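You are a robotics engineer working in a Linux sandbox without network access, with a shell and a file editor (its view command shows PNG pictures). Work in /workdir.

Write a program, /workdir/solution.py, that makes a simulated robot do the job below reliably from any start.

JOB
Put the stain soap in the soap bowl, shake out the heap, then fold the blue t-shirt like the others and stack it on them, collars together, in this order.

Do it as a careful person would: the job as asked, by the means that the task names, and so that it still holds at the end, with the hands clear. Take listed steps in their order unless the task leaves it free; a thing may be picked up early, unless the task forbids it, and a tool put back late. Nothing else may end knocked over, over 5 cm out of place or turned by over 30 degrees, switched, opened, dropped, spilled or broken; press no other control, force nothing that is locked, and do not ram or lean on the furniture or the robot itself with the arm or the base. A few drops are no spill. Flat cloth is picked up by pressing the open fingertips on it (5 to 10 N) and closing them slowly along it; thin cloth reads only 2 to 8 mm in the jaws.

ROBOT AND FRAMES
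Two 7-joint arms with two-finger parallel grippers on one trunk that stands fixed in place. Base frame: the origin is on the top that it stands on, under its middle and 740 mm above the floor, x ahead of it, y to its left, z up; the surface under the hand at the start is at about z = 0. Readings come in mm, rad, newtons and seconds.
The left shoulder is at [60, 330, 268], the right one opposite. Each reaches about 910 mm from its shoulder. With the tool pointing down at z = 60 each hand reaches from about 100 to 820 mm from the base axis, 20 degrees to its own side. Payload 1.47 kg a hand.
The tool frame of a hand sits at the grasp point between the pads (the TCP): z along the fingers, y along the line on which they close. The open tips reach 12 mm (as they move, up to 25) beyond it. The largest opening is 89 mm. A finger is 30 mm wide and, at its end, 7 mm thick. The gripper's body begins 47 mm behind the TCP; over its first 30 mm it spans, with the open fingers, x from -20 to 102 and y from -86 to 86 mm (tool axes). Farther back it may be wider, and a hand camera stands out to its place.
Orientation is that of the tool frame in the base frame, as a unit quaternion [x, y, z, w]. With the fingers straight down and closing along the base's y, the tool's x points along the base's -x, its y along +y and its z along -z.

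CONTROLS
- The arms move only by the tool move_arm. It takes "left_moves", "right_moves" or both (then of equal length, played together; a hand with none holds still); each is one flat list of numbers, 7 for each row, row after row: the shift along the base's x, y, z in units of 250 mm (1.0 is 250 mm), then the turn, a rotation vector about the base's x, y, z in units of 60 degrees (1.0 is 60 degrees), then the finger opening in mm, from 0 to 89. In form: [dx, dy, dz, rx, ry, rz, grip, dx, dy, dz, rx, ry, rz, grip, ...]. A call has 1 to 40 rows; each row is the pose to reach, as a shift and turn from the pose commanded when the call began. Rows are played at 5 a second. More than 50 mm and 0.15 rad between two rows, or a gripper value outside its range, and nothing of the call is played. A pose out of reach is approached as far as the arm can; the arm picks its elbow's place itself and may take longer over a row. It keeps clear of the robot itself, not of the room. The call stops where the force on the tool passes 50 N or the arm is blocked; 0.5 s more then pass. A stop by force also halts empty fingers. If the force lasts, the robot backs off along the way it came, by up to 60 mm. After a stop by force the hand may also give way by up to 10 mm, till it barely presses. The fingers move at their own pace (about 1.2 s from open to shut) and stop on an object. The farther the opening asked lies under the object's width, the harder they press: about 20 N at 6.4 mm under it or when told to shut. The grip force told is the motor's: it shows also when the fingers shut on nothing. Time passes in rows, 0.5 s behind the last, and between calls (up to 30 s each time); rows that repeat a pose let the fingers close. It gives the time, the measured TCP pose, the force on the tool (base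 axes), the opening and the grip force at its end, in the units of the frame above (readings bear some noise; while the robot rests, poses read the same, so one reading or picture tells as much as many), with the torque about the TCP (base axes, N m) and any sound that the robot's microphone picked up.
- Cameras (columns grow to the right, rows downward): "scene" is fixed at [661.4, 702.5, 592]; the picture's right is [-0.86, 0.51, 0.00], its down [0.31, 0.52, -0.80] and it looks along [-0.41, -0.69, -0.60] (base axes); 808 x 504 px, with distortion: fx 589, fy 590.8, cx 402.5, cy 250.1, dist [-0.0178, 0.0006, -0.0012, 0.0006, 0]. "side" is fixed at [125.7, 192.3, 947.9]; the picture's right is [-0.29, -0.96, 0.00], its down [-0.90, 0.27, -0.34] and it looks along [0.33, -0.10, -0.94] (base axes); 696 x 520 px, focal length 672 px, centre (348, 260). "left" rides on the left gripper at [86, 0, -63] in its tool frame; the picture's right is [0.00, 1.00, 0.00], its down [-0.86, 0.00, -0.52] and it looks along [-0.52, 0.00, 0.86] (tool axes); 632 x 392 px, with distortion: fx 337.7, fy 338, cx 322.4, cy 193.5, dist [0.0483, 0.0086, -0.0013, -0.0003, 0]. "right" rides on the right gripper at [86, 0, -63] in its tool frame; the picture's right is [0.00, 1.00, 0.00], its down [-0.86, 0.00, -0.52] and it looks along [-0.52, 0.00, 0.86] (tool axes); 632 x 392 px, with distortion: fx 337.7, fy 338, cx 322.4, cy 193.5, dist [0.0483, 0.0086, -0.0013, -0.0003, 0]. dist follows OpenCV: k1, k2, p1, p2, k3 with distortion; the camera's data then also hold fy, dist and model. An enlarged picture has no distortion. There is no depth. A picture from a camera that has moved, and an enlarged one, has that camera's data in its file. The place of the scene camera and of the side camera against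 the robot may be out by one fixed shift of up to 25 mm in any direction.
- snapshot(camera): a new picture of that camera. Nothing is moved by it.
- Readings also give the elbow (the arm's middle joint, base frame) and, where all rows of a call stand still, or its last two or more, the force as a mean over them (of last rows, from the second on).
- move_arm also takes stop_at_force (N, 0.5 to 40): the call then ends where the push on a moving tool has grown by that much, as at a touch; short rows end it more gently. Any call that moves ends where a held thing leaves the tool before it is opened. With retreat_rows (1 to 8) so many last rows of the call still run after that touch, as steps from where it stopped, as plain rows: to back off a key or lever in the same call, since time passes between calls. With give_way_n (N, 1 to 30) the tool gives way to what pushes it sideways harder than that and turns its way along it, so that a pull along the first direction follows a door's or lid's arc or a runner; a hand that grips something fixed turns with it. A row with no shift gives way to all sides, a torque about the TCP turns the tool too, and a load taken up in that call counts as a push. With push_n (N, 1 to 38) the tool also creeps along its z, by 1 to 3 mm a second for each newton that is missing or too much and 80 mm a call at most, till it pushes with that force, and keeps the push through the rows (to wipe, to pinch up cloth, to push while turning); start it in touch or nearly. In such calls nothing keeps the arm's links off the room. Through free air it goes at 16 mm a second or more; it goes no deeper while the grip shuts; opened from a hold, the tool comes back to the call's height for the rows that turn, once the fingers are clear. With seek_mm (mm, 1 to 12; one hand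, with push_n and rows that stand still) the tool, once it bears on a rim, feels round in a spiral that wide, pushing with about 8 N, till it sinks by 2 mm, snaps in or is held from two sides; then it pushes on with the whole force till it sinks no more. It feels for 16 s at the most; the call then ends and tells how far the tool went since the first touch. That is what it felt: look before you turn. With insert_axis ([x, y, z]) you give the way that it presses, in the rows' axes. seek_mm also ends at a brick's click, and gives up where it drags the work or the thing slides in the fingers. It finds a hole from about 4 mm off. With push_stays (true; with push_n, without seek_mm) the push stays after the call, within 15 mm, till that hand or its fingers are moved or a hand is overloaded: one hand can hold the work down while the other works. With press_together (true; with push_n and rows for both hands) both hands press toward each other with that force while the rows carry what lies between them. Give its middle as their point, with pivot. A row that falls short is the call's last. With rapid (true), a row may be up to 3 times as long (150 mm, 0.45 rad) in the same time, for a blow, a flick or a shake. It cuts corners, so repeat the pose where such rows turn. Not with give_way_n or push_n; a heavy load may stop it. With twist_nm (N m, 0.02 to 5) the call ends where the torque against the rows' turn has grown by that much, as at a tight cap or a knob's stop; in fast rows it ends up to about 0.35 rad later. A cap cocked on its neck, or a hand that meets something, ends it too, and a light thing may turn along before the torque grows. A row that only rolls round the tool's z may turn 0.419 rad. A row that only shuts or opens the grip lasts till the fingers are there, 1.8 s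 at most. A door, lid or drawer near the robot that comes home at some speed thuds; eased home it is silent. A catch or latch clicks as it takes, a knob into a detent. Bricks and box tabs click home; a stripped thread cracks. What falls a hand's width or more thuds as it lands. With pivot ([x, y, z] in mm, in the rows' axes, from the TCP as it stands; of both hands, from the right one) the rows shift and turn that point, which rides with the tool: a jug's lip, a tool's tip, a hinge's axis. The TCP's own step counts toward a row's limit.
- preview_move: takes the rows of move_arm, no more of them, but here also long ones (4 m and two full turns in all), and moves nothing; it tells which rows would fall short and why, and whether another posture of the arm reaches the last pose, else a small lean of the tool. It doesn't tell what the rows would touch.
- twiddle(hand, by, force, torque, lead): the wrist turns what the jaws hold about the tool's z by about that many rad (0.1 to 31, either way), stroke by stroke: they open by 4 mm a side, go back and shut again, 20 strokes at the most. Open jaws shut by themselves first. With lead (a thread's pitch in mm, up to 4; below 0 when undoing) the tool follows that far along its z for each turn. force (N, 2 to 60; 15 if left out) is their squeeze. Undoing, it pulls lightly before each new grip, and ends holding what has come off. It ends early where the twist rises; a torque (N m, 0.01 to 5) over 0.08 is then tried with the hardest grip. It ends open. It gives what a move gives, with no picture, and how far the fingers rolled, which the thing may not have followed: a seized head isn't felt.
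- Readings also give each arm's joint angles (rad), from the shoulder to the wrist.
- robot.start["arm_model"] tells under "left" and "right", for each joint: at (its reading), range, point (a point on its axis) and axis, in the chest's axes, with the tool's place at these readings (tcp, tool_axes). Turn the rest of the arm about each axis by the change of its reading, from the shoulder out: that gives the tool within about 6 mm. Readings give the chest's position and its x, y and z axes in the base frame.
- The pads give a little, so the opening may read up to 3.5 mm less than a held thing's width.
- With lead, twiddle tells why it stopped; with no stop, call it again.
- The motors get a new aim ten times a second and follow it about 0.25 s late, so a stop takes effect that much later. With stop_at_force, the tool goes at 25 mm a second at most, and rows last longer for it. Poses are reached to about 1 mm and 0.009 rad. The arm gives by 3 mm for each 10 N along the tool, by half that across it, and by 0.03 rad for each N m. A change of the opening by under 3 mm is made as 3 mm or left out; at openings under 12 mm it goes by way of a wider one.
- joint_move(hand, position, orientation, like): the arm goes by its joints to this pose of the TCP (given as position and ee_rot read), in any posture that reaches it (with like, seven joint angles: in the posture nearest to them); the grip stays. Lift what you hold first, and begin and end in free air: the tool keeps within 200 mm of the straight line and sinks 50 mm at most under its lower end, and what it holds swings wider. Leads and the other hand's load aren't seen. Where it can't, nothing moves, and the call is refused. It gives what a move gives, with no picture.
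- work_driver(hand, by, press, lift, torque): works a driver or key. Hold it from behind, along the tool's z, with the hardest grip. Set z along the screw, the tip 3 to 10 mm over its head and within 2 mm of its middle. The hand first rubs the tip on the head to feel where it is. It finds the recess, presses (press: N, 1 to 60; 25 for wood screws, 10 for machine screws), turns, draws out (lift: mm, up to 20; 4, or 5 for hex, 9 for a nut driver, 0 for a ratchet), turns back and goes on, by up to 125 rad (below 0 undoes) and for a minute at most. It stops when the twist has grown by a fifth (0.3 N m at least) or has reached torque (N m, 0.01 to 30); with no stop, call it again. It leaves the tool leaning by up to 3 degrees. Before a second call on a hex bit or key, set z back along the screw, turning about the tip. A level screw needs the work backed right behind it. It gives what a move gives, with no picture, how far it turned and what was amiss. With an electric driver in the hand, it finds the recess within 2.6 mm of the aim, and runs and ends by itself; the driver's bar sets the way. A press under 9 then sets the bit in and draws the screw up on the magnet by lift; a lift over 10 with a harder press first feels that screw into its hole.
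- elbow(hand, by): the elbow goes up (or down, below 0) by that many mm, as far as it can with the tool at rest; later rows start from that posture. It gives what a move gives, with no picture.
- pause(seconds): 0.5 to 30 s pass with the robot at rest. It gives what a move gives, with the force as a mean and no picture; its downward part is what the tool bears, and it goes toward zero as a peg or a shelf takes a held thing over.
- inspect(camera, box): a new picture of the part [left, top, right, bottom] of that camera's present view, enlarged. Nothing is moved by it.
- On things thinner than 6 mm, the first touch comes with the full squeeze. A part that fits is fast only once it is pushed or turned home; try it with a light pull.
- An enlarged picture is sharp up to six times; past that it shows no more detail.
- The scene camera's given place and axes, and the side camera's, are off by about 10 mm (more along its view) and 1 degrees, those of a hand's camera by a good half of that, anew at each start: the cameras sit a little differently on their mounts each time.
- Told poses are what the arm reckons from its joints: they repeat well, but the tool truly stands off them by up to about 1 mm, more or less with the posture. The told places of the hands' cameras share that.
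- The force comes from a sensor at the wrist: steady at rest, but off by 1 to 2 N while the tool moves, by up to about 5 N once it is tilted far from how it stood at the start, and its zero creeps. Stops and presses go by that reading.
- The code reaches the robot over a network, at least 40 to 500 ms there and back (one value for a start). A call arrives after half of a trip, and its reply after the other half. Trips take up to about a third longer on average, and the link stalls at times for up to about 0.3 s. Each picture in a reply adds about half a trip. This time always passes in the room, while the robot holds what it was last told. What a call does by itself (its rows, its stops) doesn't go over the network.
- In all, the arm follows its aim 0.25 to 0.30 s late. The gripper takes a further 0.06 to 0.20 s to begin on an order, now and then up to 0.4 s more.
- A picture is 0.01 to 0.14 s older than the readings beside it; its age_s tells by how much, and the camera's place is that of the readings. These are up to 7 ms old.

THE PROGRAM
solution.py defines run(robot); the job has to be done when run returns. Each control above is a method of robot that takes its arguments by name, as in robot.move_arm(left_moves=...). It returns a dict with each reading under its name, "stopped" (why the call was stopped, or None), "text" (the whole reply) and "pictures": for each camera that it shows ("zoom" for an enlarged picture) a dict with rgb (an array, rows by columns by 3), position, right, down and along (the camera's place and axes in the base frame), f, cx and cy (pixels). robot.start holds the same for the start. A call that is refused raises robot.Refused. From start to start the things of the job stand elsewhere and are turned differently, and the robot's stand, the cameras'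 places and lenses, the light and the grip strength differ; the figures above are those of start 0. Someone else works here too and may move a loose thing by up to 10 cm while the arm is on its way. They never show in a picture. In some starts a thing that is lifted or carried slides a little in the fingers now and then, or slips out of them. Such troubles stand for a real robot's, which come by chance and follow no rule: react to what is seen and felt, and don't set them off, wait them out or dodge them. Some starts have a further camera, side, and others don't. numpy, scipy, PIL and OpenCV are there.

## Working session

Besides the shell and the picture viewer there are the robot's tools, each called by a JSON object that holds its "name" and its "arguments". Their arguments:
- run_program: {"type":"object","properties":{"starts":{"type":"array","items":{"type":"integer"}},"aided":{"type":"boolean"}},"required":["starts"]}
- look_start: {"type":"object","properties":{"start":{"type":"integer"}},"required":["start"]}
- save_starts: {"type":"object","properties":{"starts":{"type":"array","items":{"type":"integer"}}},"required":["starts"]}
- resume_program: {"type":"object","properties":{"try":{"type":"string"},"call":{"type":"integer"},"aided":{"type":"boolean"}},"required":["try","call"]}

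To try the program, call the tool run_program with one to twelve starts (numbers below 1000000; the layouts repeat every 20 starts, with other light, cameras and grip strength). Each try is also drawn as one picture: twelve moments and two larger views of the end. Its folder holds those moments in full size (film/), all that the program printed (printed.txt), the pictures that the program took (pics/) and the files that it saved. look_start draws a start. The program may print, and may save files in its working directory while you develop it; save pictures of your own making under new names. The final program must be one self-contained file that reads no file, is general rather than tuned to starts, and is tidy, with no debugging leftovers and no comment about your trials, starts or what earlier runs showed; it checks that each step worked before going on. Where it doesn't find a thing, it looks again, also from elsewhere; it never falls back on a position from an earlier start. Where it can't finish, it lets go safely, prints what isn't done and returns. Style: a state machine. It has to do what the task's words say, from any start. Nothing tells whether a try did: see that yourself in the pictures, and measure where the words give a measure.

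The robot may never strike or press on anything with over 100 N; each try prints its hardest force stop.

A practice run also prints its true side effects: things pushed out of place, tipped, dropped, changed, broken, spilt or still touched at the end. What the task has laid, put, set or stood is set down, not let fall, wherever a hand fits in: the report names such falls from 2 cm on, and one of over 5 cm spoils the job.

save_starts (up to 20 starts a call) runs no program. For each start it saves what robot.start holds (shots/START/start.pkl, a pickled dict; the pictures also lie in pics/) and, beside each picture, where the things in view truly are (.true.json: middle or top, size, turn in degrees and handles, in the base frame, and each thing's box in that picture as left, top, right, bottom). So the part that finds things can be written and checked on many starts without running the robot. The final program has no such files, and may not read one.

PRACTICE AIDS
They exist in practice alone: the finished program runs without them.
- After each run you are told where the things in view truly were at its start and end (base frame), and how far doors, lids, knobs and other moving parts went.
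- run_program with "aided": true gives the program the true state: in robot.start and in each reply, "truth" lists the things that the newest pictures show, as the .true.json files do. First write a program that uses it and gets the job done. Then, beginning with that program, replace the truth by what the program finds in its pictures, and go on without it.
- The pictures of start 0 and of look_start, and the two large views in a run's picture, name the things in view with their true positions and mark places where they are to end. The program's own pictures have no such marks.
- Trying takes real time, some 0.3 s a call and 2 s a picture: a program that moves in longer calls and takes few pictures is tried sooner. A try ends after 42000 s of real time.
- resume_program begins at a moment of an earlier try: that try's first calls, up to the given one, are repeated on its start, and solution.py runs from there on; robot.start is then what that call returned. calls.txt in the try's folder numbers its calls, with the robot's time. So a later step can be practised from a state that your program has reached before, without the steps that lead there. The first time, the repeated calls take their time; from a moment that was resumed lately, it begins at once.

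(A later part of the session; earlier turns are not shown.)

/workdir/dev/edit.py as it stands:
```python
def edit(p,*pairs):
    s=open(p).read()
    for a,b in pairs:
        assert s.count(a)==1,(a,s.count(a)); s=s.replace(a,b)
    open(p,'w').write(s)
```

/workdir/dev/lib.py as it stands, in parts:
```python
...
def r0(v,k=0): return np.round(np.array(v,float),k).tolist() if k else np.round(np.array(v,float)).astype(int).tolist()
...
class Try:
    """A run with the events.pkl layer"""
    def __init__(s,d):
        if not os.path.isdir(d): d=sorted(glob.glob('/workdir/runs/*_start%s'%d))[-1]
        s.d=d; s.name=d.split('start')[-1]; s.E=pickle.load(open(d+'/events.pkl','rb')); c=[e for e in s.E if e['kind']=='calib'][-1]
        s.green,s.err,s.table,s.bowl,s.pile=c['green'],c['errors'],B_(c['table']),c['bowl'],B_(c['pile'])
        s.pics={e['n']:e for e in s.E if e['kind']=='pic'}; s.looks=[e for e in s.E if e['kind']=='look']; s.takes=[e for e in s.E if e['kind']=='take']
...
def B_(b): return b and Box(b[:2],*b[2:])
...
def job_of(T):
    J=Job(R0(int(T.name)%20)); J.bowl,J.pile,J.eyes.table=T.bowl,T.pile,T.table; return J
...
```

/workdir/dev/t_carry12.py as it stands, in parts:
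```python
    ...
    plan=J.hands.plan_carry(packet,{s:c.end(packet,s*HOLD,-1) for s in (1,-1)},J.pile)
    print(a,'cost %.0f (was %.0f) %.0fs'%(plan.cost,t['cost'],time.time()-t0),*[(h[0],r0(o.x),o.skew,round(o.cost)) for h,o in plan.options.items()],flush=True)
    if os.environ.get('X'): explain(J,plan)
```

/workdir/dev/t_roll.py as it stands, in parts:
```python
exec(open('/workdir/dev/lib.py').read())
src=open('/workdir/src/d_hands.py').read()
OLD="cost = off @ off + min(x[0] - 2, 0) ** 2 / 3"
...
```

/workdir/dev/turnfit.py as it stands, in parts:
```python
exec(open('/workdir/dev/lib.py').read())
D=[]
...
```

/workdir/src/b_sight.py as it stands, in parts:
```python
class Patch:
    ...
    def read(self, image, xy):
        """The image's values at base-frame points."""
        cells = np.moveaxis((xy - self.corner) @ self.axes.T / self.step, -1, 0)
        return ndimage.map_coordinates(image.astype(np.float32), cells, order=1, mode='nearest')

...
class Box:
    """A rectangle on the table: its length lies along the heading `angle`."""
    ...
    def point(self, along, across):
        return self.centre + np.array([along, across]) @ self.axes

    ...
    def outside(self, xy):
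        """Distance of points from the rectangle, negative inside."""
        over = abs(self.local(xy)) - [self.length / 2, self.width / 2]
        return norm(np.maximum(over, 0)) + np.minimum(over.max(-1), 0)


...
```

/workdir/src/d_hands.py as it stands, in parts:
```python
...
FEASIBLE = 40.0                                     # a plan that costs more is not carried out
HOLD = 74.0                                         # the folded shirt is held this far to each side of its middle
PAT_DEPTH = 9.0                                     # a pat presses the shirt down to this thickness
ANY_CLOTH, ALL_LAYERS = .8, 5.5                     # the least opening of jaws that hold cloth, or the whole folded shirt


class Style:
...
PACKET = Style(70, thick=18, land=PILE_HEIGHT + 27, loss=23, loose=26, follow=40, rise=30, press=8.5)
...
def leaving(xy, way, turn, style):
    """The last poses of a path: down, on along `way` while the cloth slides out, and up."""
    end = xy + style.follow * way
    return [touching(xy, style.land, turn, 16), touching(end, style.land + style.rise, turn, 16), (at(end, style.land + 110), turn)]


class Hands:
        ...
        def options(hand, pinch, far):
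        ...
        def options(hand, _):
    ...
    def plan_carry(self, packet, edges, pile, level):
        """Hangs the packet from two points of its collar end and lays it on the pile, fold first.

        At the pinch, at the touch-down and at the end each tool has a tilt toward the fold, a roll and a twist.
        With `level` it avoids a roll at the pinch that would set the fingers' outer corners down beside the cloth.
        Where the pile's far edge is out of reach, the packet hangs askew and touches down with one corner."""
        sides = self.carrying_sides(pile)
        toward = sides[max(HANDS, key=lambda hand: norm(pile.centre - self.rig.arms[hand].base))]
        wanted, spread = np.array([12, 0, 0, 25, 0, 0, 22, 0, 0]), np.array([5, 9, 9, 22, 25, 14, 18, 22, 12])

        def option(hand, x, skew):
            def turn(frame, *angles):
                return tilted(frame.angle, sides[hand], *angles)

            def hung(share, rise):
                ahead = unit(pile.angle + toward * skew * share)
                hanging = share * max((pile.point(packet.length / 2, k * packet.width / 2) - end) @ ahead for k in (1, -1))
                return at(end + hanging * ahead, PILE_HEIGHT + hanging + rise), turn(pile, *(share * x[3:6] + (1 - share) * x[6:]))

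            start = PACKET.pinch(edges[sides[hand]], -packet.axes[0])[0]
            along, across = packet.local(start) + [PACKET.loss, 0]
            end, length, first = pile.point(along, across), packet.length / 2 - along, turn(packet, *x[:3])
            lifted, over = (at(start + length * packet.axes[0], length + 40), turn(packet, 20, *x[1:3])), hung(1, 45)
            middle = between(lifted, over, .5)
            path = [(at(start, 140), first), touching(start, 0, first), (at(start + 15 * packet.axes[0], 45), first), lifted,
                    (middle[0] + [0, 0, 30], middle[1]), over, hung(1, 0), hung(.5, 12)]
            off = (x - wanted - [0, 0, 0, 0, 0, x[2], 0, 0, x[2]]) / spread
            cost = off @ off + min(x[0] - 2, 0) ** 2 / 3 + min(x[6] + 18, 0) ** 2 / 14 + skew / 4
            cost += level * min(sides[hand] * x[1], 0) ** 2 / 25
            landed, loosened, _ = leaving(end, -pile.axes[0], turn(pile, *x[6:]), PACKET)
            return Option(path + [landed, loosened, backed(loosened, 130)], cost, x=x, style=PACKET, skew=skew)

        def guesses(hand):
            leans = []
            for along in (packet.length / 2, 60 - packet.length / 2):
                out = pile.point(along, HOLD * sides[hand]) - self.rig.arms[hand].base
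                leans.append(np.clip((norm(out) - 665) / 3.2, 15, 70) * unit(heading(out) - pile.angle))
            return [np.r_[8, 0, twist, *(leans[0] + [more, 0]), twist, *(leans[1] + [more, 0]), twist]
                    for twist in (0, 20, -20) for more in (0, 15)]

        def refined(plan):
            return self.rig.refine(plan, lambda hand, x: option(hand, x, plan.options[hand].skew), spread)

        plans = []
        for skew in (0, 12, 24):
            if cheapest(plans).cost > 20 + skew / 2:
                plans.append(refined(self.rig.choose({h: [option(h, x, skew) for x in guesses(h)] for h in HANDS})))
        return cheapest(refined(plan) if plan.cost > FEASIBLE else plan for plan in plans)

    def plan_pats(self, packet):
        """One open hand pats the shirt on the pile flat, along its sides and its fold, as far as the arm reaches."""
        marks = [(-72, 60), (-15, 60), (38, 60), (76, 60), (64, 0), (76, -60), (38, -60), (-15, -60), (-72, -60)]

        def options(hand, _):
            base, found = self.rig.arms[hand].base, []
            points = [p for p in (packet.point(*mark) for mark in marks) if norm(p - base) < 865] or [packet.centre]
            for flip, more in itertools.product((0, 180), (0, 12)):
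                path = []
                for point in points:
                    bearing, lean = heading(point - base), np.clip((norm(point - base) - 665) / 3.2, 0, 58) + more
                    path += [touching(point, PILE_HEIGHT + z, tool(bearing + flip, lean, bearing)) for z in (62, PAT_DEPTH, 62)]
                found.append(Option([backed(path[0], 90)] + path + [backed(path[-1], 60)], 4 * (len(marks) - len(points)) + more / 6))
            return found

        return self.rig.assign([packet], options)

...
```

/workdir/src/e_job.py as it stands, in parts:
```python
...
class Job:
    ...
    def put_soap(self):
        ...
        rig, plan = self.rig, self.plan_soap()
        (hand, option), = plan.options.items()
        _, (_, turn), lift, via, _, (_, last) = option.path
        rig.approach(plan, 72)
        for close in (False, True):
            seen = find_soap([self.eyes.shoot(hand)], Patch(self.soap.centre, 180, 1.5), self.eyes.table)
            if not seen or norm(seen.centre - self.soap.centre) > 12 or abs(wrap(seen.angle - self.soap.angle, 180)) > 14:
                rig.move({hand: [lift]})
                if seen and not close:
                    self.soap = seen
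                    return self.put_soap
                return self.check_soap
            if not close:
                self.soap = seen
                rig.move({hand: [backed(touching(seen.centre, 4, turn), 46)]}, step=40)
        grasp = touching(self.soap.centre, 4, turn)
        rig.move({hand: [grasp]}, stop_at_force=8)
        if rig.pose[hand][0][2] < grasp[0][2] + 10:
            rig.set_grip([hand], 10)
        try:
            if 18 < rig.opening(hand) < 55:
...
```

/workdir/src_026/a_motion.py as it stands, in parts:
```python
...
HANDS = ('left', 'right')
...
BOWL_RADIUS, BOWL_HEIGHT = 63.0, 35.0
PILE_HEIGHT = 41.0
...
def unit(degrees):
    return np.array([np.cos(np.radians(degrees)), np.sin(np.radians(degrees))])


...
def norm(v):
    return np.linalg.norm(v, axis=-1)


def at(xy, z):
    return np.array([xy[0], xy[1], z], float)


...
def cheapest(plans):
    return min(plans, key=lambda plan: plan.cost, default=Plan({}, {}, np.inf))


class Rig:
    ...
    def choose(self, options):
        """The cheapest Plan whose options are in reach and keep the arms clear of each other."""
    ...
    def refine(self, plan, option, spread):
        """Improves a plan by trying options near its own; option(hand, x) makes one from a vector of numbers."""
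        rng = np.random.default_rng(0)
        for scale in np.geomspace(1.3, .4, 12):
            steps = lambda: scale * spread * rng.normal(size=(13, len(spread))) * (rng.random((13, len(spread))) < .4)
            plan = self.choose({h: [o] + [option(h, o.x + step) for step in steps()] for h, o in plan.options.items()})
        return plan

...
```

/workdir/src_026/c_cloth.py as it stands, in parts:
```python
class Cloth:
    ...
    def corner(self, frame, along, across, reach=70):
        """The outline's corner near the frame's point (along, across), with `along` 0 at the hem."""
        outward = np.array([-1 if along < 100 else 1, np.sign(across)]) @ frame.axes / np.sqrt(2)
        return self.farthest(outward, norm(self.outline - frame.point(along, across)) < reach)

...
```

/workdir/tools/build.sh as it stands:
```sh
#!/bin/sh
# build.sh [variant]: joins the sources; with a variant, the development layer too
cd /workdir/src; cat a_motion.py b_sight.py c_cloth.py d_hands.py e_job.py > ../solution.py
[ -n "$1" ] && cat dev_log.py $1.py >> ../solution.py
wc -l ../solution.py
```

```bash
cd /workdir; grep -n "def choose" -A36 src/a_motion.py; python - <<'EOF'
import sys; sys.path.insert(0,'dev')
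from edit import edit
edit('src/d_hands.py',
("""        Where the pile's far edge is out of reach, the packet hangs askew and touches down with one corner.\"\"\"
""","""        Where the pile's far edge is out of reach, the packet hangs askew and touches down with one corner.
        Skew, twists and unequal tilts leave it a little turned, so the aim is turned against that as far as reach allows.\"\"\"
"""),
("def option(hand, x, skew):","def option(hand, x, skew, aim):"),
("""                ahead = unit(pile.angle + toward * skew * share)
                hanging = share * max((pile.point(packet.length / 2, k * packet.width / 2) - end) @ ahead for k in (1, -1))
                return at(end + hanging * ahead, PILE_HEIGHT + hanging + rise), turn(pile, *(share * x[3:6] + (1 - share) * x[6:]))
""","""                ahead = unit(aim.angle + toward * skew * share)
                hanging = share * max((aim.point(packet.length / 2, k * packet.width / 2) - end) @ ahead for k in (1, -1))
                return at(end + hanging * ahead, PILE_HEIGHT + hanging + rise), turn(aim, *(share * x[3:6] + (1 - share) * x[6:]))
"""),
("end, length, first = pile.point(along, across)","end, length, first = aim.point(along, across)"),
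("leaving(end, -pile.axes[0], turn(pile, *x[6:]), PACKET)","leaving(end, -aim.axes[0], turn(aim, *x[6:]), PACKET)"),
("""        def refined(plan):
            return self.rig.refine(plan, lambda hand, x: option(hand, x, plan.options[hand].skew), spread)

        plans = []
        for skew in (0, 12, 24):
            if cheapest(plans).cost > 20 + skew / 2:
                plans.append(refined(self.rig.choose({h: [option(h, x, skew) for x in guesses(h)] for h in HANDS})))
        return cheapest(refined(plan) if plan.cost > FEASIBLE else plan for plan in plans)
""","""        def refined(starts, skew, aim):
            plan = self.rig.choose({hand: [option(hand, x, skew, aim) for x in starts(hand)] for hand in HANDS})
            return self.rig.refine(plan, lambda hand, x: option(hand, x, skew, aim), spread)

        def redone(plan, aim):
            return refined(lambda hand: [plan.options[hand].x], plan.options['left'].skew, aim)

        plans = []
        for skew in (0, 12, 24):
            if cheapest(plans).cost > 20 + skew / 2:
                plans.append(refined(guesses, skew, pile))
        best = cheapest(redone(plan, pile) if plan.cost > FEASIBLE else plan for plan in plans)
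        turned = sum(.095 * toward * o.skew + .07 * o.x[2] - .063 * sides[hand] * o.x[6] for hand, o in best.options.items())
        aimed = redone(best, Box(pile.centre, pile.angle - turned, pile.length, pile.width))
        print('DEV',round(best.cost),round(aimed.cost),round(turned,1),round(sum(.095 * toward * o.skew + .07 * o.x[2] - .063 * sides[hand] * o.x[6] for hand, o in aimed.options.items()),1),end=' ')
        return aimed if aimed.cost < best.cost + 15 else best
"""))
EOF
cat > dev/t_aim.py <<'EOF'
exec(open('/workdir/dev/lib.py').read())
for a in sys.argv[1:]:
    T=Try('/workdir/runs/'+a.replace('/','_start')); J=job_of(T); t=[t for t in T.takes if t['state']=='stack'][-1]; J.pile=B_(t['pile']); packet=B_(t['shape'])
    J.rig.obstacles=[(lambda xy: norm(xy - J.bowl) - BOWL_RADIUS, BOWL_HEIGHT), (lambda xy: J.pile.outside(xy), PILE_HEIGHT)]
    t0=time.time(); print(a,'lay %2d'%(int(T.name)%20),end=' ')
    plan=J.hands.plan_carry(packet,{s:packet.point(-packet.length/2,s*HOLD) for s in (1,-1)},J.pile,False)
    print('cost %.0f (was %.0f) %.0fs'%(plan.cost,t['cost'],time.time()-t0),*[(h[0],r0(o.x),o.skew) for h,o in plan.options.items()],flush=True)
EOF
(python dev/t_aim.py 018/300 024/481 024/503 021/363 019/324 024/505 019/326 020/347 024/508 019/329 021/369 024/510 021/371 019/333 > /tmp/r1.txt 2>&1 & python dev/t_aim.py 024/514 018/315 021/375 024/516 019/337 018/318 024/519 024/502 024/482 021/382 024/492 024/512 021/452 > /tmp/r2.txt 2>&1; wait); cat /tmp/r1.txt /tmp/r2.txt
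```

```text
217:    def choose(self, options):
218-        """The cheapest Plan whose options are in reach and keep the arms clear of each other."""
219-        paths = [o.path for group in options.values() for o in group]
220-        tips = np.array([[p[0] for p in path] for path in paths])
221-        turns = [Rot.concatenate([path[k][1] for path in paths]) for k in range(tips.shape[1])]
222-        counts = [int(max(norm(tips[:, k + 1] - tips[:, k]).max() / 90,
223-                          (turns[k + 1] * turns[k].inv()).magnitude().max() / .35)) + 1 for k in range(len(turns) - 1)]
224-        ranked = []
225-        for hand in HANDS:
226-            group = options.get(hand) or [Option([self.rest_pose(hand, aside)], float(aside)) for aside in (False, True)]
227-            postures, strain, balls = self.arms[hand].follow([o.path for o in group], counts if hand in options else [])
228-            total, low = strain + [o.cost for o in group], balls[:, :, 17:]
229-            for outside, height in self.obstacles:
230-                room = np.hypot(np.maximum(outside(low[..., :2]), 0), np.maximum(low[..., 2] - height, 0)) - low[..., 3]
231-                total += 4 * np.maximum(CLEAR - 24 - room.min((1, 2)), 0)
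232-            ranked.append([(total[i], group[i], postures[i], balls[i].astype(np.float32)) for i in np.argsort(total)[:14]])
233-        best, best_cost = None, np.inf
234-        for left, right in sorted(itertools.product(*ranked), key=lambda pair: pair[0][0] + pair[1][0]):
235-            cost = left[0] + right[0]
236-            if cost >= best_cost:
237-                break
238-            cost += max(0, (60 if len(options) == 2 else 85) - gap(left[3], right[3])) ** 2 / 70
239-            if cost < best_cost:
240-                best, best_cost = dict(zip(HANDS, (left, right))), cost
241-        for _, option, posture, _ in best.values():
242-            option.posture = posture
243-        return Plan({h: best[h][1] for h in options}, {h: best[h][1] for h in HANDS if h not in options}, best_cost, options)
244-
245-    def assign(self, jobs, options):
246-        """Deals the jobs out to the hands in the cheapest way; options(hand, job) lists the ways to do one."""
247-        return cheapest(self.choose({hand: options(hand, job) for hand, job in zip(order, jobs)})
248-                        for order in itertools.permutations(HANDS, len(jobs)))
249-
250-    def refine(self, plan, option, spread):
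251-        """Improves a plan by trying options near its own; option(hand, x) makes one from a vector of numbers."""
252-        rng = np.random.default_rng(0)
253-        for scale in np.geomspace(1.3, .4, 12):
018/300 lay  0 DEV 18 17 -1.8 -1.7 cost 17 (was 18) 2s ('l', [6, 0, -11, 30, -17, -19, 32, 0, -17], 0) ('r', [5, 2, 3, 25, -7, 2, 15, 4, 4], 0)
024/481 lay  1 DEV 31 28 -1.3 -1.9 cost 28 (was 31) 3s ('l', [1, 4, -31, 23, -15, -26, 10, -6, -28], 0) ('r', [7, 7, 1, 25, 3, -2, 13, 3, 4], 0)
024/503 lay  3 DEV 47 62 3.2 4.0 cost 47 (was 47) 7s ('l', [10, -16, 14, 36, -58, 35, 25, -36, 16], 12) ('r', [2, -14, 2, 19, 1, 3, 20, 3, 2], 12)
021/363 lay  3 DEV 50 60 3.7 3.7 cost 60 (was 49) 7s ('l', [7, -7, 17, 59, -45, 13, 21, -33, 22], 12) ('r', [0, -6, 3, 23, -5, -2, 21, 4, 7], 12)
019/324 lay  4 DEV 21 20 -1.4 -1.3 cost 20 (was 22) 2s ('l', [5, -2, -13, 41, -11, -20, 29, 2, -14], 0) ('r', [9, -1, 8, 27, -1, 1, 14, 3, 9], 0)
024/505 lay  5 DEV 39 39 1.0 0.7 cost 39 (was 39) 7s ('l', [6, -5, -11, 12, -67, -16, 0, -56, -8], 0) ('r', [3, -4, 2, 32, -6, 1, 22, 5, 2], 0)
019/326 lay  6 DEV 23 21 -1.2 -0.6 cost 21 (was 23) 2s ('l', [5, -5, -6, 40, -34, -9, 31, -14, -16], 0) ('r', [8, -2, 9, 17, 4, 10, 18, -13, 11], 0)
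020/347 lay  7 DEV 30 28 2.0 1.8 cost 28 (was 28) 3s ('l', [3, -7, -8, 13, -47, -16, -2, -25, -8], 0) ('r', [8, -4, 13, 26, -9, 12, 21, 5, 20], 0)
024/508 lay  8 DEV 43 50 4.9 4.4 cost 50 (was 42) 7s ('l', [7, -11, -5, 52, -44, -12, 28, -25, -5], 24) ('r', [8, -6, 20, 28, -4, 21, 8, -6, 19], 24)
019/329 lay  9 DEV 39 42 4.4 4.3 cost 42 (was 39) 6s ('l', [8, -3, 20, 69, -10, 4, 39, -11, 20], 24) ('r', [1, -4, 3, 18, -1, 0, 9, 8, 3], 24)
021/369 lay  9 DEV 38 36 0.2 0.7 cost 36 (was 38) 5s ('l', [3, -12, -11, 55, -46, -8, 26, -13, -13], 12) ('r', [8, -10, 4, 15, -12, 9, 9, -1, 6], 12)
024/510 lay 10 DEV 22 21 -0.7 -0.7 cost 21 (was 23) 2s ('l', [7, -2, -17, 15, -39, -24, 13, -11, -19], 0) ('r', [5, 0, 3, 33, -5, -4, 18, 3, 4], 0)
021/371 lay 11 DEV 39 38 2.4 2.1 cost 38 (was 39) 5s ('l', [5, -4, -10, 28, -49, -22, 13, -38, -16], 12) ('r', [7, -1, 8, 15, 6, -1, 13, -9, 9], 12)
019/333 lay 13 DEV 41 43 3.7 3.8 cost 43 (was 42) 7s ('l', [4, -10, -10, 43, -51, -18, 25, -33, -12], 24) ('r', [5, -6, 3, 18, -7, 2, 20, 9, 5], 24)
024/514 lay 14 DEV 30 31 0.8 0.9 cost 31 (was 32) 3s ('l', [4, -7, -12, 52, -34, -25, 24, -12, -14], 12) ('r', [6, -4, 8, 28, -9, 2, 7, 0, 8], 12)
018/315 lay 15 DEV 35 34 3.8 3.4 cost 34 (was 32) 6s ('l', [5, -5, 19, 45, -37, 21, 23, -31, 17], 12) ('r', [1, -6, 0, 27, -4, 3, 19, 10, 0], 12)
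021/375 lay 15 DEV 34 32 -0.2 -0.0 cost 32 (was 34) 6s ('l', [1, -11, -12, 21, -57, -14, 13, -35, -18], 0) ('r', [6, -9, 5, 18, -4, 5, 20, -2, 4], 0)
024/516 lay 16 DEV 22 22 -1.7 -1.7 cost 22 (was 22) 2s ('l', [2, -2, -20, 29, -8, -24, 19, 0, -24], 0) ('r', [7, 0, 1, 20, 1, -1, 13, 8, -2], 0)
019/337 lay 17 DEV 28 25 -0.4 -0.1 cost 25 (was 28) 3s ('l', [5, 2, -7, 51, -22, -11, 19, -4, -7], 0) ('r', [5, 5, 10, 36, 3, 8, 15, 1, 17], 0)
018/318 lay 18 DEV 17 17 2.0 1.6 cost 17 (was 18) 2s ('l', [8, 0, 19, 25, -14, 15, 15, -10, 20], 0) ('r', [7, 2, 3, 32, 0, 0, 18, 2, 4], 0)
024/519 lay 19 DEV 33 34 2.1 1.7 cost 34 (was 33) 4s ('l', [3, 2, -5, 49, -23, -9, 31, -2, -2], 12) ('r', [5, 6, 11, 24, -10, -1, 15, 3, 17], 12)
024/502 lay  2 DEV 58 55 0.8 0.3 cost 55 (was 58) 8s ('l', [2, 2, 0, 31, -24, -1, -5, -33, -3], 24) ('r', [6, -7, -9, 46, -48, -12, 53, -18, -17], 24)
024/482 lay  2 DEV 65 66 0.9 1.0 cost 66 (was 64) 9s ('l', [1, -4, 1, 39, -19, 1, -10, -32, 6], 24) ('r', [1, -11, -9, 38, -53, -26, 38, -18, -13], 24)
021/382 lay  2 DEV 64 64 2.4 2.4 cost 64 (was 60) 9s ('l', [4, 0, -2, 29, -25, -7, 1, -32, -7], 24) ('r', [0, -12, 2, 53, -44, -1, 35, -53, 10], 24)
024/492 lay 12 DEV 72 74 -2.2 -2.5 cost 74 (was 76) 8s ('l', [3, 3, 3, 8, -27, 3, -18, -47, 7], 12) ('r', [7, -12, -11, 37, -58, -26, 49, -40, -22], 12)
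024/512 lay 12 DEV 78 81 -1.0 -1.5 cost 81 (was 69) 9s ('l', [6, -3, 4, 14, -30, 9, -18, -51, 3], 12) ('r', [3, -14, -10, 29, -59, -28, 35, -55, 6], 12)
021/452 lay 12 DEV 72 72 -2.4 -2.0 cost 72 (was 78) 8s ('l', [3, 2, 2, 9, -33, 11, -19, -44, 0], 12) ('r', [6, -11, -5, 32, -56, -10, 48, -32, -10], 12)
```

```bash
cd /workdir; python - <<'EOF'
import sys; sys.path.insert(0,'dev')
from edit import edit
import re
s=open('src/d_hands.py').read()
a=s.index("        aimed = redone(best, Box("); b=s.index("    def plan_pats")
s=s[:a]+"""        aimed = (redone(best, Box(pile.centre, pile.angle - share * turned, pile.length, pile.width)) for share in (1, .5))
        return next((plan for plan in aimed if plan.cost < best.cost + 8), best)

"""+s[b:]
open('src/d_hands.py','w').write(s)
EOF
sed -n '/def plan_carry/,/def plan_pats/p' src/d_hands.py; (python dev/t_aim.py 024/503 021/363 020/343 > /tmp/r1.txt 2>&1 & python dev/t_aim.py 024/508 020/348 018/303 > /tmp/r2.txt 2>&1; wait); cat /tmp/r1.txt /tmp/r2.txt; tools/build.sh; cat dev/t_sol.py; grep -n "DEV" solution.py; awk 'length>140' solution.py
```

```text
    def plan_carry(self, packet, edges, pile, level):
        """Hangs the packet from two points of its collar end and lays it on the pile, fold first.

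        At the pinch, at the touch-down and at the end each tool has a tilt toward the fold, a roll and a twist.
        With `level` it avoids a roll at the pinch that would set the fingers' outer corners down beside the cloth.
        Where the pile's far edge is out of reach, the packet hangs askew and touches down with one corner.
        Skew, twists and unequal tilts leave it a little turned, so the aim is turned against that as far as reach allows."""
        sides = self.carrying_sides(pile)
        toward = sides[max(HANDS, key=lambda hand: norm(pile.centre - self.rig.arms[hand].base))]
        wanted, spread = np.array([12, 0, 0, 25, 0, 0, 22, 0, 0]), np.array([5, 9, 9, 22, 25, 14, 18, 22, 12])

        def option(hand, x, skew, aim):
            def turn(frame, *angles):
                return tilted(frame.angle, sides[hand], *angles)

            def hung(share, rise):
                ahead = unit(aim.angle + toward * skew * share)
                hanging = share * max((aim.point(packet.length / 2, k * packet.width / 2) - end) @ ahead for k in (1, -1))
                return at(end + hanging * ahead, PILE_HEIGHT + hanging + rise), turn(aim, *(share * x[3:6] + (1 - share) * x[6:]))

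            start = PACKET.pinch(edges[sides[hand]], -packet.axes[0])[0]
            along, across = packet.local(start) + [PACKET.loss, 0]
            end, length, first = aim.point(along, across), packet.length / 2 - along, turn(packet, *x[:3])
            lifted, over = (at(start + length * packet.axes[0], length + 40), turn(packet, 20, *x[1:3])), hung(1, 45)
            middle = between(lifted, over, .5)
            path = [(at(start, 140), first), touching(start, 0, first), (at(start + 15 * packet.axes[0], 45), first), lifted,
                    (middle[0] + [0, 0, 30], middle[1]), over, hung(1, 0), hung(.5, 12)]
            off = (x - wanted - [0, 0, 0, 0, 0, x[2], 0, 0, x[2]]) / spread
            cost = off @ off + min(x[0] - 2, 0) ** 2 / 3 + min(x[6] + 18, 0) ** 2 / 14 + skew / 4
            cost += level * min(sides[hand] * x[1], 0) ** 2 / 25
            landed, loosened, _ = leaving(end, -aim.axes[0], turn(aim, *x[6:]), PACKET)
            return Option(path + [landed, loosened, backed(loosened, 130)], cost, x=x, style=PACKET, skew=skew)

        def guesses(hand):
            leans = []
            for along in (packet.length / 2, 60 - packet.length / 2):
                out = pile.point(along, HOLD * sides[hand]) - self.rig.arms[hand].base
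                leans.append(np.clip((norm(out) - 665) / 3.2, 15, 70) * unit(heading(out) - pile.angle))
            return [np.r_[8, 0, twist, *(leans[0] + [more, 0]), twist, *(leans[1] + [more, 0]), twist]
                    for twist in (0, 20, -20) for more in (0, 15)]

        def refined(starts, skew, aim):
            plan = self.rig.choose({hand: [option(hand, x, skew, aim) for x in starts(hand)] for hand in HANDS})
            return self.rig.refine(plan, lambda hand, x: option(hand, x, skew, aim), spread)

        def redone(plan, aim):
            return refined(lambda hand: [plan.options[hand].x], plan.options['left'].skew, aim)

        plans = []
        for skew in (0, 12, 24):
            if cheapest(plans).cost > 20 + skew / 2:
                plans.append(refined(guesses, skew, pile))
        best = cheapest(redone(plan, pile) if plan.cost > FEASIBLE else plan for plan in plans)
        turned = sum(.095 * toward * o.skew + .07 * o.x[2] - .063 * sides[hand] * o.x[6] for hand, o in best.options.items())
        aimed = (redone(best, Box(pile.centre, pile.angle - share * turned, pile.length, pile.width)) for share in (1, .5))
        return next((plan for plan in aimed if plan.cost < best.cost + 8), best)

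    def plan_pats(self, packet):
024/503 lay  3 cost 52 (was 47) 8s ('l', [7, -16, 23, 43, -52, 31, 21, -36, 32], 12) ('r', [2, -14, 2, 19, 1, 3, 20, 3, 2], 12)
021/363 lay  3 cost 54 (was 49) 8s ('l', [7, -7, 17, 59, -45, 13, 21, -33, 22], 12) ('r', [0, -6, 3, 23, -5, -2, 21, 4, 7], 12)
020/343 lay  3 cost 57 (was 57) 8s ('l', [4, -13, 16, 51, -49, 14, 20, -37, 16], 12) ('r', [2, -12, 2, 21, -5, -2, 24, 10, 1], 12)
024/508 lay  8 cost 50 (was 42) 7s ('l', [7, -11, -5, 52, -44, -12, 28, -25, -5], 24) ('r', [8, -6, 20, 28, -4, 21, 8, -6, 19], 24)
020/348 lay  8 cost 46 (was 43) 8s ('l', [6, -6, 2, 50, -47, 3, 24, -26, 2], 24) ('r', [6, -3, 15, 25, 2, 9, 18, 10, 12], 24)
018/303 lay  3 cost 61 (was 55) 8s ('l', [6, -16, 16, 42, -56, 17, 21, -33, 23], 12) ('r', [2, -16, -1, 30, 7, -5, 23, 14, -3], 12)
1559 ../solution.py
import os,sys; os.chdir('/workdir'); n=int(sys.argv[1]); os.environ['START']=str(n)
exec(open('/workdir/dev/lib.py').read()); exec(open('/workdir/tools/fake3.py').read())
G={'__name__':'solution'}; exec(compile(open('solution.py').read(),'solution.py','exec'),G); R=Fake3(n); G['run'](R)
B=Box.around(R.pts); print('FAKE END',n,r0(R.pile.local(B.centre)),r0([B.length,B.width]))
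```

```bash
cd /workdir; python - <<'EOF'
import sys; sys.path.insert(0,'dev')
from edit import edit
edit('src/e_job.py',("""                if seen and not close:
                    self.soap = seen
                    return self.put_soap
                return self.check_soap
""","""                self.soap = seen or self.soap
                return self.put_soap if seen else self.check_soap
"""))
edit('src/d_hands.py',("""# the least opening of jaws that hold cloth, or the whole folded shirt
""","""# the least opening of jaws that hold cloth, or the whole folded shirt
TURNED_BY = np.array([.095, .07, -.063])            # the laid packet's turn for each degree of a hand's skew, twist and last tilt
"""),
("sum(.095 * toward * o.skew + .07 * o.x[2] - .063 * sides[hand] * o.x[6] for hand, o in best.options.items())","sum(TURNED_BY @ [toward * o.skew, o.x[2], sides[hand] * o.x[6]] for hand, o in best.options.items())"))
EOF
tools/build.sh; diff <(cat src_026/[a-e]_*.py) solution.py | grep '^[<>]' | cut -c1-150; (timeout 500 python dev/t_sol.py 12 | tail -3 & timeout 500 python dev/t_sol.py 4 | tail -3; wait);  (timeout 200 python dev/t_sol.py 3 | tail -3 & timeout 200 python dev/t_sol.py 9 | tail -3; wait)
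```

```text
1558 ../solution.py
<         hidden = patch.morph(~colours['seen'], cv2.MORPH_DILATE, 6)
>         hidden = patch.morph(~np.pad(colours['seen'][1:-1, 1:-1], 1), cv2.MORPH_DILATE, 6)
> TURNED_BY = np.array([.095, .07, -.063])            # the laid packet's turn for each degree of a hand's skew, twist and last tilt
<         Where the pile's far edge is out of reach, the packet hangs askew and touches down with one corner."""
>         Where the pile's far edge is out of reach, the packet hangs askew and touches down with one corner.
>         Skew, twists and unequal tilts leave it a little turned, so the aim is turned against that as far as reach allows."""
<         def option(hand, x, skew):
>         def option(hand, x, skew, aim):
<                 ahead = unit(pile.angle + toward * skew * share)
<                 hanging = share * max((pile.point(packet.length / 2, k * packet.width / 2) - end) @ ahead for k in (1, -1))
<                 return at(end + hanging * ahead, PILE_HEIGHT + hanging + rise), turn(pile, *(share * x[3:6] + (1 - share) * x[6:]))
>                 ahead = unit(aim.angle + toward * skew * share)
>                 hanging = share * max((aim.point(packet.length / 2, k * packet.width / 2) - end) @ ahead for k in (1, -1))
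>                 return at(end + hanging * ahead, PILE_HEIGHT + hanging + rise), turn(aim, *(share * x[3:6] + (1 - share) * x[6:]))
<             end, length, first = pile.point(along, across), packet.length / 2 - along, turn(packet, *x[:3])
>             end, length, first = aim.point(along, across), packet.length / 2 - along, turn(packet, *x[:3])
<             landed, loosened, _ = leaving(end, -pile.axes[0], turn(pile, *x[6:]), PACKET)
>             landed, loosened, _ = leaving(end, -aim.axes[0], turn(aim, *x[6:]), PACKET)
<         def refined(plan):
<             return self.rig.refine(plan, lambda hand, x: option(hand, x, plan.options[hand].skew), spread)
>         def refined(starts, skew, aim):
>             plan = self.rig.choose({hand: [option(hand, x, skew, aim) for x in starts(hand)] for hand in HANDS})
>             return self.rig.refine(plan, lambda hand, x: option(hand, x, skew, aim), spread)
> 
>         def redone(plan, aim):
>             return refined(lambda hand: [plan.options[hand].x], plan.options['left'].skew, aim)
<                 plans.append(refined(self.rig.choose({h: [option(h, x, skew) for x in guesses(h)] for h in HANDS})))
<         return cheapest(refined(plan) if plan.cost > FEASIBLE else plan for plan in plans)
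>                 plans.append(refined(guesses, skew, pile))
>         best = cheapest(redone(plan, pile) if plan.cost > FEASIBLE else plan for plan in plans)
>         turned = sum(TURNED_BY @ [toward * o.skew, o.x[2], sides[hand] * o.x[6]] for hand, o in best.options.items())
>         aimed = (redone(best, Box(pile.centre, pile.angle - share * turned, pile.length, pile.width)) for share in (1, .5))
>         return next((plan for plan in aimed if plan.cost < best.cost + 8), best)
<                 return self.check_soap
>                 self.soap = seen or self.soap
>                 return self.put_soap if seen else self.check_soap
Trouble in stack: too little cloth in the jaws
   fake: packet
FAKE END 4 [-12, 1] [249, 197]
Trouble in stack: too little cloth in the jaws
   fake: packet
FAKE END 12 [-12, 0] [250, 199]
Trouble in stack: too little cloth in the jaws
   fake: packet
FAKE END 9 [-11, -2] [250, 200]
Trouble in stack: too little cloth in the jaws
   fake: packet
FAKE END 3 [-11, -1] [249, 199]
```

```bash
cd /workdir; rm -rf src_027; cp -r src src_027; md5sum solution.py; grep -nE "open\(|pickle|DEV|debug|TODO" solution.py; df -h /workdir | tail -1
```

```text
02ac84515a404ef8a7fe18861d000b96  solution.py
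/dev/vda        252G  4.5G   77G   6% /
```

{"name": "run_program", "arguments": {"starts": [524,541,542,543,548,549,552,553,555,556,558,559]}}

```text
start 524: the program ran to its end; ended at 478 s after 186 calls; force stops 0; side effects: none; picture: runs/027_start524/film.png
truly, at the start (base frame, mm): stain soap middle [448.0, -125.0, 13.0], turned -19.0 degrees; bowl top [211.0, 319.0, 5.0], turned 155.0 degrees; blue painting t-shirt middle [582.0, 86.0, 35.0], its own corners (two of the hem, then the upper outer ends) [[662.0, 79.0, 2.0], [586.0, 63.0, 1.0], [569.0, 185.0, 1.0], [640.0, 11.0, 3.0]], the middle of its top edge [491.0, 141.0, 2.0], 17% lying open; folded red t-shirt middle [478.0, -323.0, 31.0], turned 72.0 degrees; folded yellow t-shirt middle [474.0, -315.0, 10.0], turned 71.0 degrees; soap bowl middle [211.0, 319.0, 18.0], turned 155.0 degrees
truly, at the end (base frame, mm): stain soap middle [212.0, 321.0, 18.0], turned -154.0 degrees; bowl top [211.0, 319.0, 5.0], turned 155.0 degrees; blue painting t-shirt middle [488.0, -316.0, 54.0], its own corners (two of the hem, then the upper outer ends) [[376.0, -301.0, 50.0], [377.0, -268.0, 49.0], [534.0, -284.0, 50.0], [517.0, -315.0, 47.0]], the middle of its top edge [374.0, -291.0, 53.0], 26% lying open; small canvas middle [380.0, 670.0, 129.0], turned -3.0 degrees; folded red t-shirt middle [478.0, -323.0, 31.0], turned 72.0 degrees; soap bowl middle [211.0, 319.0, 18.0], turned 155.0 degrees; folded yellow t-shirt middle [474.0, -315.0, 10.0], turned 71.0 degrees

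start 541: the program ran to its end; ended at 346 s after 146 calls; force stops 0; side effects: none; picture: runs/027_start541/film.png
truly, at the start (base frame, mm): stain soap middle [472.0, 70.0, 13.0], turned -159.0 degrees; bowl top [180.0, 511.0, 5.0], turned 169.0 degrees; blue painting t-shirt middle [523.0, 277.0, 35.0], its own corners (two of the hem, then the upper outer ends) [[601.0, 297.0, 2.0], [534.0, 257.0, 1.0], [478.0, 367.0, 1.0], [602.0, 226.0, 3.0]], the middle of its top edge [419.0, 300.0, 2.0], 17% lying open; soap bowl middle [180.0, 511.0, 18.0], turned 169.0 degrees; folded red t-shirt middle [523.0, -167.0, 31.0], turned 88.0 degrees; folded yellow t-shirt middle [517.0, -161.0, 10.0], turned 87.0 degrees; small canvas middle [380.0, 870.0, 129.0], turned -3.0 degrees
truly, at the end (base frame, mm): stain soap middle [179.0, 508.0, 18.0], turned 66.0 degrees; bowl top [180.0, 511.0, 5.0], turned 169.0 degrees; blue painting t-shirt middle [531.0, -166.0, 54.0], its own corners (two of the hem, then the upper outer ends) [[418.0, -177.0, 43.0], [429.0, -116.0, 65.0], [535.0, -207.0, 60.0], [576.0, -221.0, 56.0]], the middle of its top edge [414.0, -163.0, 52.0], 25% lying open; soap bowl middle [180.0, 511.0, 18.0], turned 169.0 degrees

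start 542: the program ran to its end; ended at 478 s after 167 calls; force stops 0; side effects: none; picture: runs/027_start542/film.png
truly, at the start (base frame, mm): stain soap middle [559.0, 149.0, 13.0], turned -105.0 degrees; bowl top [119.0, -149.0, 5.0], turned -53.0 degrees; blue painting t-shirt middle [422.0, 212.0, 35.0], its own corners (two of the hem, then the upper outer ends) [[412.0, 292.0, 2.0], [443.0, 221.0, 1.0], [327.0, 179.0, 1.0], [483.0, 285.0, 3.0]], the middle of its top edge [386.0, 112.0, 2.0], 17% lying open; folded red t-shirt middle [803.0, 226.0, 31.0], turned 178.0 degrees; folded yellow t-shirt middle [797.0, 220.0, 10.0], turned 177.0 degrees
truly, at the end (base frame, mm): stain soap middle [126.0, -144.0, 18.0], turned 31.0 degrees; bowl top [119.0, -149.0, 5.0], turned -53.0 degrees; blue painting t-shirt middle [799.0, 231.0, 55.0], its own corners (two of the hem, then the upper outer ends) [[807.0, 104.0, 58.0], [757.0, 105.0, 49.0], [769.0, 267.0, 58.0], [861.0, 258.0, 51.0]], the middle of its top edge [780.0, 125.0, 59.0], 24% lying open

start 543: the program ran to its end; ended at 350 s after 147 calls; force stops 0; side effects: none; picture: runs/027_start543/film.png
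truly, at the start (base frame, mm): stain soap middle [445.0, -253.0, 13.0], turned -134.0 degrees; bowl top [241.0, 173.0, 5.0], turned 150.0 degrees; blue painting t-shirt middle [516.0, -132.0, 35.0], its own corners (two of the hem, then the upper outer ends) [[597.0, -136.0, 2.0], [521.0, -155.0, 1.0], [499.0, -34.0, 1.0], [578.0, -205.0, 3.0]], the middle of its top edge [423.0, -81.0, 2.0], 17% lying open; soap bowl middle [241.0, 173.0, 18.0], turned 150.0 degrees
truly, at the end (base frame, mm): stain soap middle [244.0, 174.0, 18.0], turned -132.0 degrees; bowl top [241.0, 173.0, 5.0], turned 150.0 degrees; blue painting t-shirt middle [526.0, -511.0, 54.0], its own corners (two of the hem, then the upper outer ends) [[406.0, -536.0, 46.0], [409.0, -481.0, 55.0], [559.0, -509.0, 46.0], [556.0, -513.0, 46.0]], the middle of its top edge [411.0, -505.0, 48.0], 25% lying open; small canvas middle [380.0, 570.0, 129.0], turned -3.0 degrees; folded red t-shirt middle [520.0, -512.0, 31.0], turned 97.0 degrees

start 548: the program ran to its end; ended at 356 s after 147 calls; force stops 0; side effects: none; picture: runs/027_start548/film.png
truly, at the start (base frame, mm): stain soap middle [459.0, -254.0, 13.0], turned -157.0 degrees; bowl top [259.0, 236.0, 5.0], turned 166.0 degrees; blue painting t-shirt middle [543.0, -20.0, 35.0], its own corners (two of the hem, then the upper outer ends) [[619.0, -50.0, 2.0], [541.0, -43.0, 1.0], [559.0, 79.0, 1.0], [578.0, -108.0, 3.0]], the middle of its top edge [472.0, 59.0, 2.0], 17% lying open; soap bowl middle [259.0, 236.0, 18.0], turned 166.0 degrees; folded red t-shirt middle [479.0, -518.0, 31.0], turned 78.0 degrees; folded yellow t-shirt middle [474.0, -506.0, 10.0], turned 76.0 degrees
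truly, at the end (base frame, mm): stain soap middle [260.0, 235.0, 18.0], turned 158.0 degrees; bowl top [259.0, 236.0, 5.0], turned 166.0 degrees; blue painting t-shirt middle [486.0, -512.0, 54.0], its own corners (two of the hem, then the upper outer ends) [[373.0, -478.0, 54.0], [376.0, -451.0, 51.0], [518.0, -488.0, 49.0], [530.0, -578.0, 50.0]], the middle of its top edge [373.0, -481.0, 58.0], 26% lying open; small canvas middle [380.0, 570.0, 129.0], turned -3.0 degrees; folded red t-shirt middle [479.0, -518.0, 31.0], turned 78.0 degrees; soap bowl middle [259.0, 236.0, 18.0], turned 166.0 degrees; folded yellow t-shirt middle [474.0, -506.0, 10.0], turned 76.0 degrees

start 549: the program ran to its end; ended at 373 s after 147 calls; force stops 0; side effects: none; picture: runs/027_start549/film.png
truly, at the start (base frame, mm): stain soap middle [472.0, -263.0, 13.0], turned 5.0 degrees; bowl top [210.0, 205.0, 5.0], turned -166.0 degrees; blue painting t-shirt middle [544.0, -21.0, 35.0], its own corners (two of the hem, then the upper outer ends) [[623.0, -37.0, 2.0], [545.0, -44.0, 1.0], [542.0, 79.0, 1.0], [593.0, -102.0, 3.0]], the middle of its top edge [460.0, 45.0, 2.0], 17% lying open; folded red t-shirt middle [479.0, -444.0, 31.0], turned 72.0 degrees; folded yellow t-shirt middle [474.0, -437.0, 10.0], turned 71.0 degrees; soap bowl middle [210.0, 205.0, 18.0], turned -166.0 degrees
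truly, at the end (base frame, mm): stain soap middle [212.0, 202.0, 18.0], turned -45.0 degrees; bowl top [210.0, 205.0, 5.0], turned -166.0 degrees; blue painting t-shirt middle [489.0, -431.0, 54.0], its own corners (two of the hem, then the upper outer ends) [[350.0, -447.0, 57.0], [397.0, -381.0, 44.0], [465.0, -470.0, 58.0], [532.0, -452.0, 47.0]], the middle of its top edge [378.0, -416.0, 55.0], 26% lying open; small canvas middle [380.0, 570.0, 129.0], turned -3.0 degrees; folded red t-shirt middle [479.0, -444.0, 31.0], turned 72.0 degrees; folded yellow t-shirt middle [474.0, -437.0, 10.0], turned 71.0 degrees; soap bowl middle [210.0, 205.0, 18.0], turned -166.0 degrees

start 552: the program ran to its end; ended at 522 s after 204 calls; force stops 0; side effects: none; picture: runs/027_start552/film.png
truly, at the start (base frame, mm): stain soap middle [586.0, 172.0, 13.0], turned -96.0 degrees; bowl top [125.0, -153.0, 5.0], turned -119.0 degrees; blue painting t-shirt middle [410.0, 200.0, 35.0], its own corners (two of the hem, then the upper outer ends) [[419.0, 280.0, 2.0], [433.0, 202.0, 1.0], [310.0, 190.0, 1.0], [486.0, 255.0, 3.0]], the middle of its top edge [351.0, 111.0, 2.0], 17% lying open; soap bowl middle [125.0, -153.0, 18.0], turned -119.0 degrees
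truly, at the end (base frame, mm): stain soap middle [127.0, -147.0, 18.0], turned -92.0 degrees; bowl top [125.0, -153.0, 5.0], turned -119.0 degrees; blue painting t-shirt middle [843.0, 187.0, 55.0], its own corners (two of the hem, then the upper outer ends) [[890.0, 75.0, 58.0], [817.0, 51.0, 44.0], [816.0, 215.0, 54.0], [877.0, 240.0, 50.0]], the middle of its top edge [833.0, 83.0, 57.0], 25% lying open
Trouble in carrying the soap: stopped in row 11 (right hand): the held thing left the tool; the commanded pose is now the measured one

start 553: the program ran to its end; ended at 382 s after 147 calls; force stops 0; side effects: none; picture: runs/027_start553/film.png
truly, at the start (base frame, mm): stain soap middle [479.0, -313.0, 13.0], turned 31.0 degrees; bowl top [200.0, 226.0, 5.0], turned 170.0 degrees; blue painting t-shirt middle [492.0, -61.0, 35.0], its own corners (two of the hem, then the upper outer ends) [[571.0, -44.0, 2.0], [503.0, -82.0, 1.0], [450.0, 29.0, 1.0], [570.0, -115.0, 3.0]], the middle of its top edge [389.0, -36.0, 2.0], 17% lying open; soap bowl middle [200.0, 226.0, 18.0], turned 170.0 degrees; folded red t-shirt middle [476.0, -527.0, 31.0], turned 85.0 degrees; folded yellow t-shirt middle [470.0, -518.0, 10.0], turned 83.0 degrees
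truly, at the end (base frame, mm): stain soap middle [206.0, 224.0, 18.0], turned -14.0 degrees; bowl top [200.0, 226.0, 5.0], turned 170.0 degrees; blue painting t-shirt middle [479.0, -520.0, 53.0], its own corners (two of the hem, then the upper outer ends) [[365.0, -527.0, 58.0], [367.0, -489.0, 51.0], [474.0, -534.0, 53.0], [531.0, -583.0, 53.0]], the middle of its top edge [361.0, -513.0, 58.0], 27% lying open; small canvas middle [380.0, 570.0, 129.0], turned -3.0 degrees; folded red t-shirt middle [476.0, -527.0, 31.0], turned 85.0 degrees; folded yellow t-shirt middle [470.0, -518.0, 10.0], turned 83.0 degrees; soap bowl middle [200.0, 226.0, 18.0], turned 170.0 degrees

start 555: the program ran to its end; ended at 401 s after 149 calls; force stops 0; side effects: none; picture: runs/027_start555/film.png
truly, at the start (base frame, mm): stain soap middle [501.0, -285.0, 13.0], turned -142.0 degrees; bowl top [159.0, 183.0, 5.0], turned 176.0 degrees; blue painting t-shirt middle [523.0, -45.0, 35.0], its own corners (two of the hem, then the upper outer ends) [[602.0, -30.0, 2.0], [533.0, -66.0, 1.0], [483.0, 46.0, 1.0], [599.0, -101.0, 3.0]], the middle of its top edge [421.0, -17.0, 2.0], 17% lying open; soap bowl middle [159.0, 183.0, 18.0], turned 176.0 degrees; folded red t-shirt middle [509.0, -480.0, 31.0], turned 106.0 degrees; folded yellow t-shirt middle [500.0, -484.0, 10.0], turned 104.0 degrees
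truly, at the end (base frame, mm): stain soap middle [162.0, 181.0, 18.0], turned 127.0 degrees; bowl top [159.0, 183.0, 5.0], turned 176.0 degrees; blue painting t-shirt middle [509.0, -472.0, 53.0], its own corners (two of the hem, then the upper outer ends) [[394.0, -533.0, 60.0], [379.0, -478.0, 54.0], [516.0, -491.0, 60.0], [537.0, -443.0, 47.0]], the middle of its top edge [395.0, -487.0, 58.0], 27% lying open; small canvas middle [380.0, 570.0, 129.0], turned -3.0 degrees; folded red t-shirt middle [509.0, -480.0, 31.0], turned 106.0 degrees; folded yellow t-shirt middle [500.0, -484.0, 10.0], turned 104.0 degrees

start 556: the program ran to its end; ended at 335 s after 146 calls; force stops 0; side effects: none; picture: runs/027_start556/film.png
truly, at the start (base frame, mm): stain soap middle [450.0, 75.0, 13.0], turned -128.0 degrees; bowl top [236.0, 541.0, 5.0], turned -158.0 degrees; blue painting t-shirt middle [570.0, 269.0, 35.0], its own corners (two of the hem, then the upper outer ends) [[650.0, 278.0, 2.0], [578.0, 248.0, 1.0], [538.0, 364.0, 1.0], [642.0, 207.0, 3.0]], the middle of its top edge [470.0, 306.0, 2.0], 17% lying open; soap bowl middle [236.0, 541.0, 18.0], turned -158.0 degrees; folded red t-shirt middle [509.0, -200.0, 31.0], turned 70.0 degrees; folded yellow t-shirt middle [504.0, -193.0, 10.0], turned 69.0 degrees; small canvas middle [380.0, 870.0, 129.0], turned -3.0 degrees
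truly, at the end (base frame, mm): stain soap middle [238.0, 544.0, 18.0], turned -127.0 degrees; bowl top [236.0, 541.0, 5.0], turned -158.0 degrees; blue painting t-shirt middle [517.0, -197.0, 54.0], its own corners (two of the hem, then the upper outer ends) [[389.0, -173.0, 46.0], [428.0, -115.0, 58.0], [517.0, -232.0, 64.0], [510.0, -262.0, 52.0]], the middle of its top edge [408.0, -155.0, 58.0], 27% lying open; soap bowl middle [236.0, 541.0, 18.0], turned -158.0 degrees

start 558: the program ran to its end; ended at 397 s after 164 calls; force stops 0; side effects: none; picture: runs/027_start558/film.png
truly, at the start (base frame, mm): stain soap middle [431.0, 25.0, 13.0], turned 123.0 degrees; bowl top [207.0, 482.0, 5.0], turned 173.0 degrees; blue painting t-shirt middle [464.0, 206.0, 35.0], its own corners (two of the hem, then the upper outer ends) [[542.0, 225.0, 2.0], [475.0, 186.0, 1.0], [420.0, 296.0, 1.0], [542.0, 154.0, 3.0]], the middle of its top edge [360.0, 230.0, 2.0], 17% lying open; soap bowl middle [207.0, 482.0, 18.0], turned 173.0 degrees; folded red t-shirt middle [448.0, -241.0, 31.0], turned 119.0 degrees
truly, at the end (base frame, mm): stain soap middle [207.0, 482.0, 18.0], turned 72.0 degrees; bowl top [207.0, 482.0, 5.0], turned 173.0 degrees; blue painting t-shirt middle [459.0, -241.0, 53.0], its own corners (two of the hem, then the upper outer ends) [[348.0, -299.0, 53.0], [325.0, -252.0, 51.0], [505.0, -287.0, 62.0], [448.0, -234.0, 46.0]], the middle of its top edge [345.0, -277.0, 64.0], 26% lying open; folded red t-shirt middle [448.0, -241.0, 31.0], turned 119.0 degrees; soap bowl middle [207.0, 482.0, 18.0], turned 173.0 degrees; folded yellow t-shirt middle [440.0, -241.0, 10.0], turned 118.0 degrees
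Trouble in carrying the soap: stopped in row 8 (left hand): the held thing left the tool; the commanded pose is now the measured one

start 559: the program ran to its end; ended at 414 s after 161 calls; force stops 0; side effects: none; picture: runs/027_start559/film.png
truly, at the start (base frame, mm): stain soap middle [493.0, -156.0, 13.0], turned 89.0 degrees; bowl top [220.0, 365.0, 5.0], turned -169.0 degrees; blue painting t-shirt middle [496.0, 17.0, 35.0], its own corners (two of the hem, then the upper outer ends) [[576.0, 25.0, 2.0], [504.0, -4.0, 1.0], [465.0, 113.0, 1.0], [566.0, -46.0, 3.0]], the middle of its top edge [397.0, 56.0, 2.0], 17% lying open; soap bowl middle [220.0, 365.0, 18.0], turned -169.0 degrees
truly, at the end (base frame, mm): stain soap middle [222.0, 366.0, 18.0], turned 43.0 degrees; bowl top [220.0, 365.0, 5.0], turned -169.0 degrees; blue painting t-shirt middle [516.0, -411.0, 54.0], its own corners (two of the hem, then the upper outer ends) [[389.0, -399.0, 51.0], [410.0, -355.0, 52.0], [543.0, -433.0, 47.0], [545.0, -460.0, 50.0]], the middle of its top edge [408.0, -368.0, 52.0], 26% lying open; small canvas middle [380.0, 670.0, 129.0], turned -3.0 degrees; soap bowl middle [220.0, 365.0, 18.0], turned -169.0 degrees; folded red t-shirt middle [509.0, -409.0, 31.0], turned 77.0 degrees; folded yellow t-shirt middle [503.0, -397.0, 10.0], turned 76.0 degrees
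```

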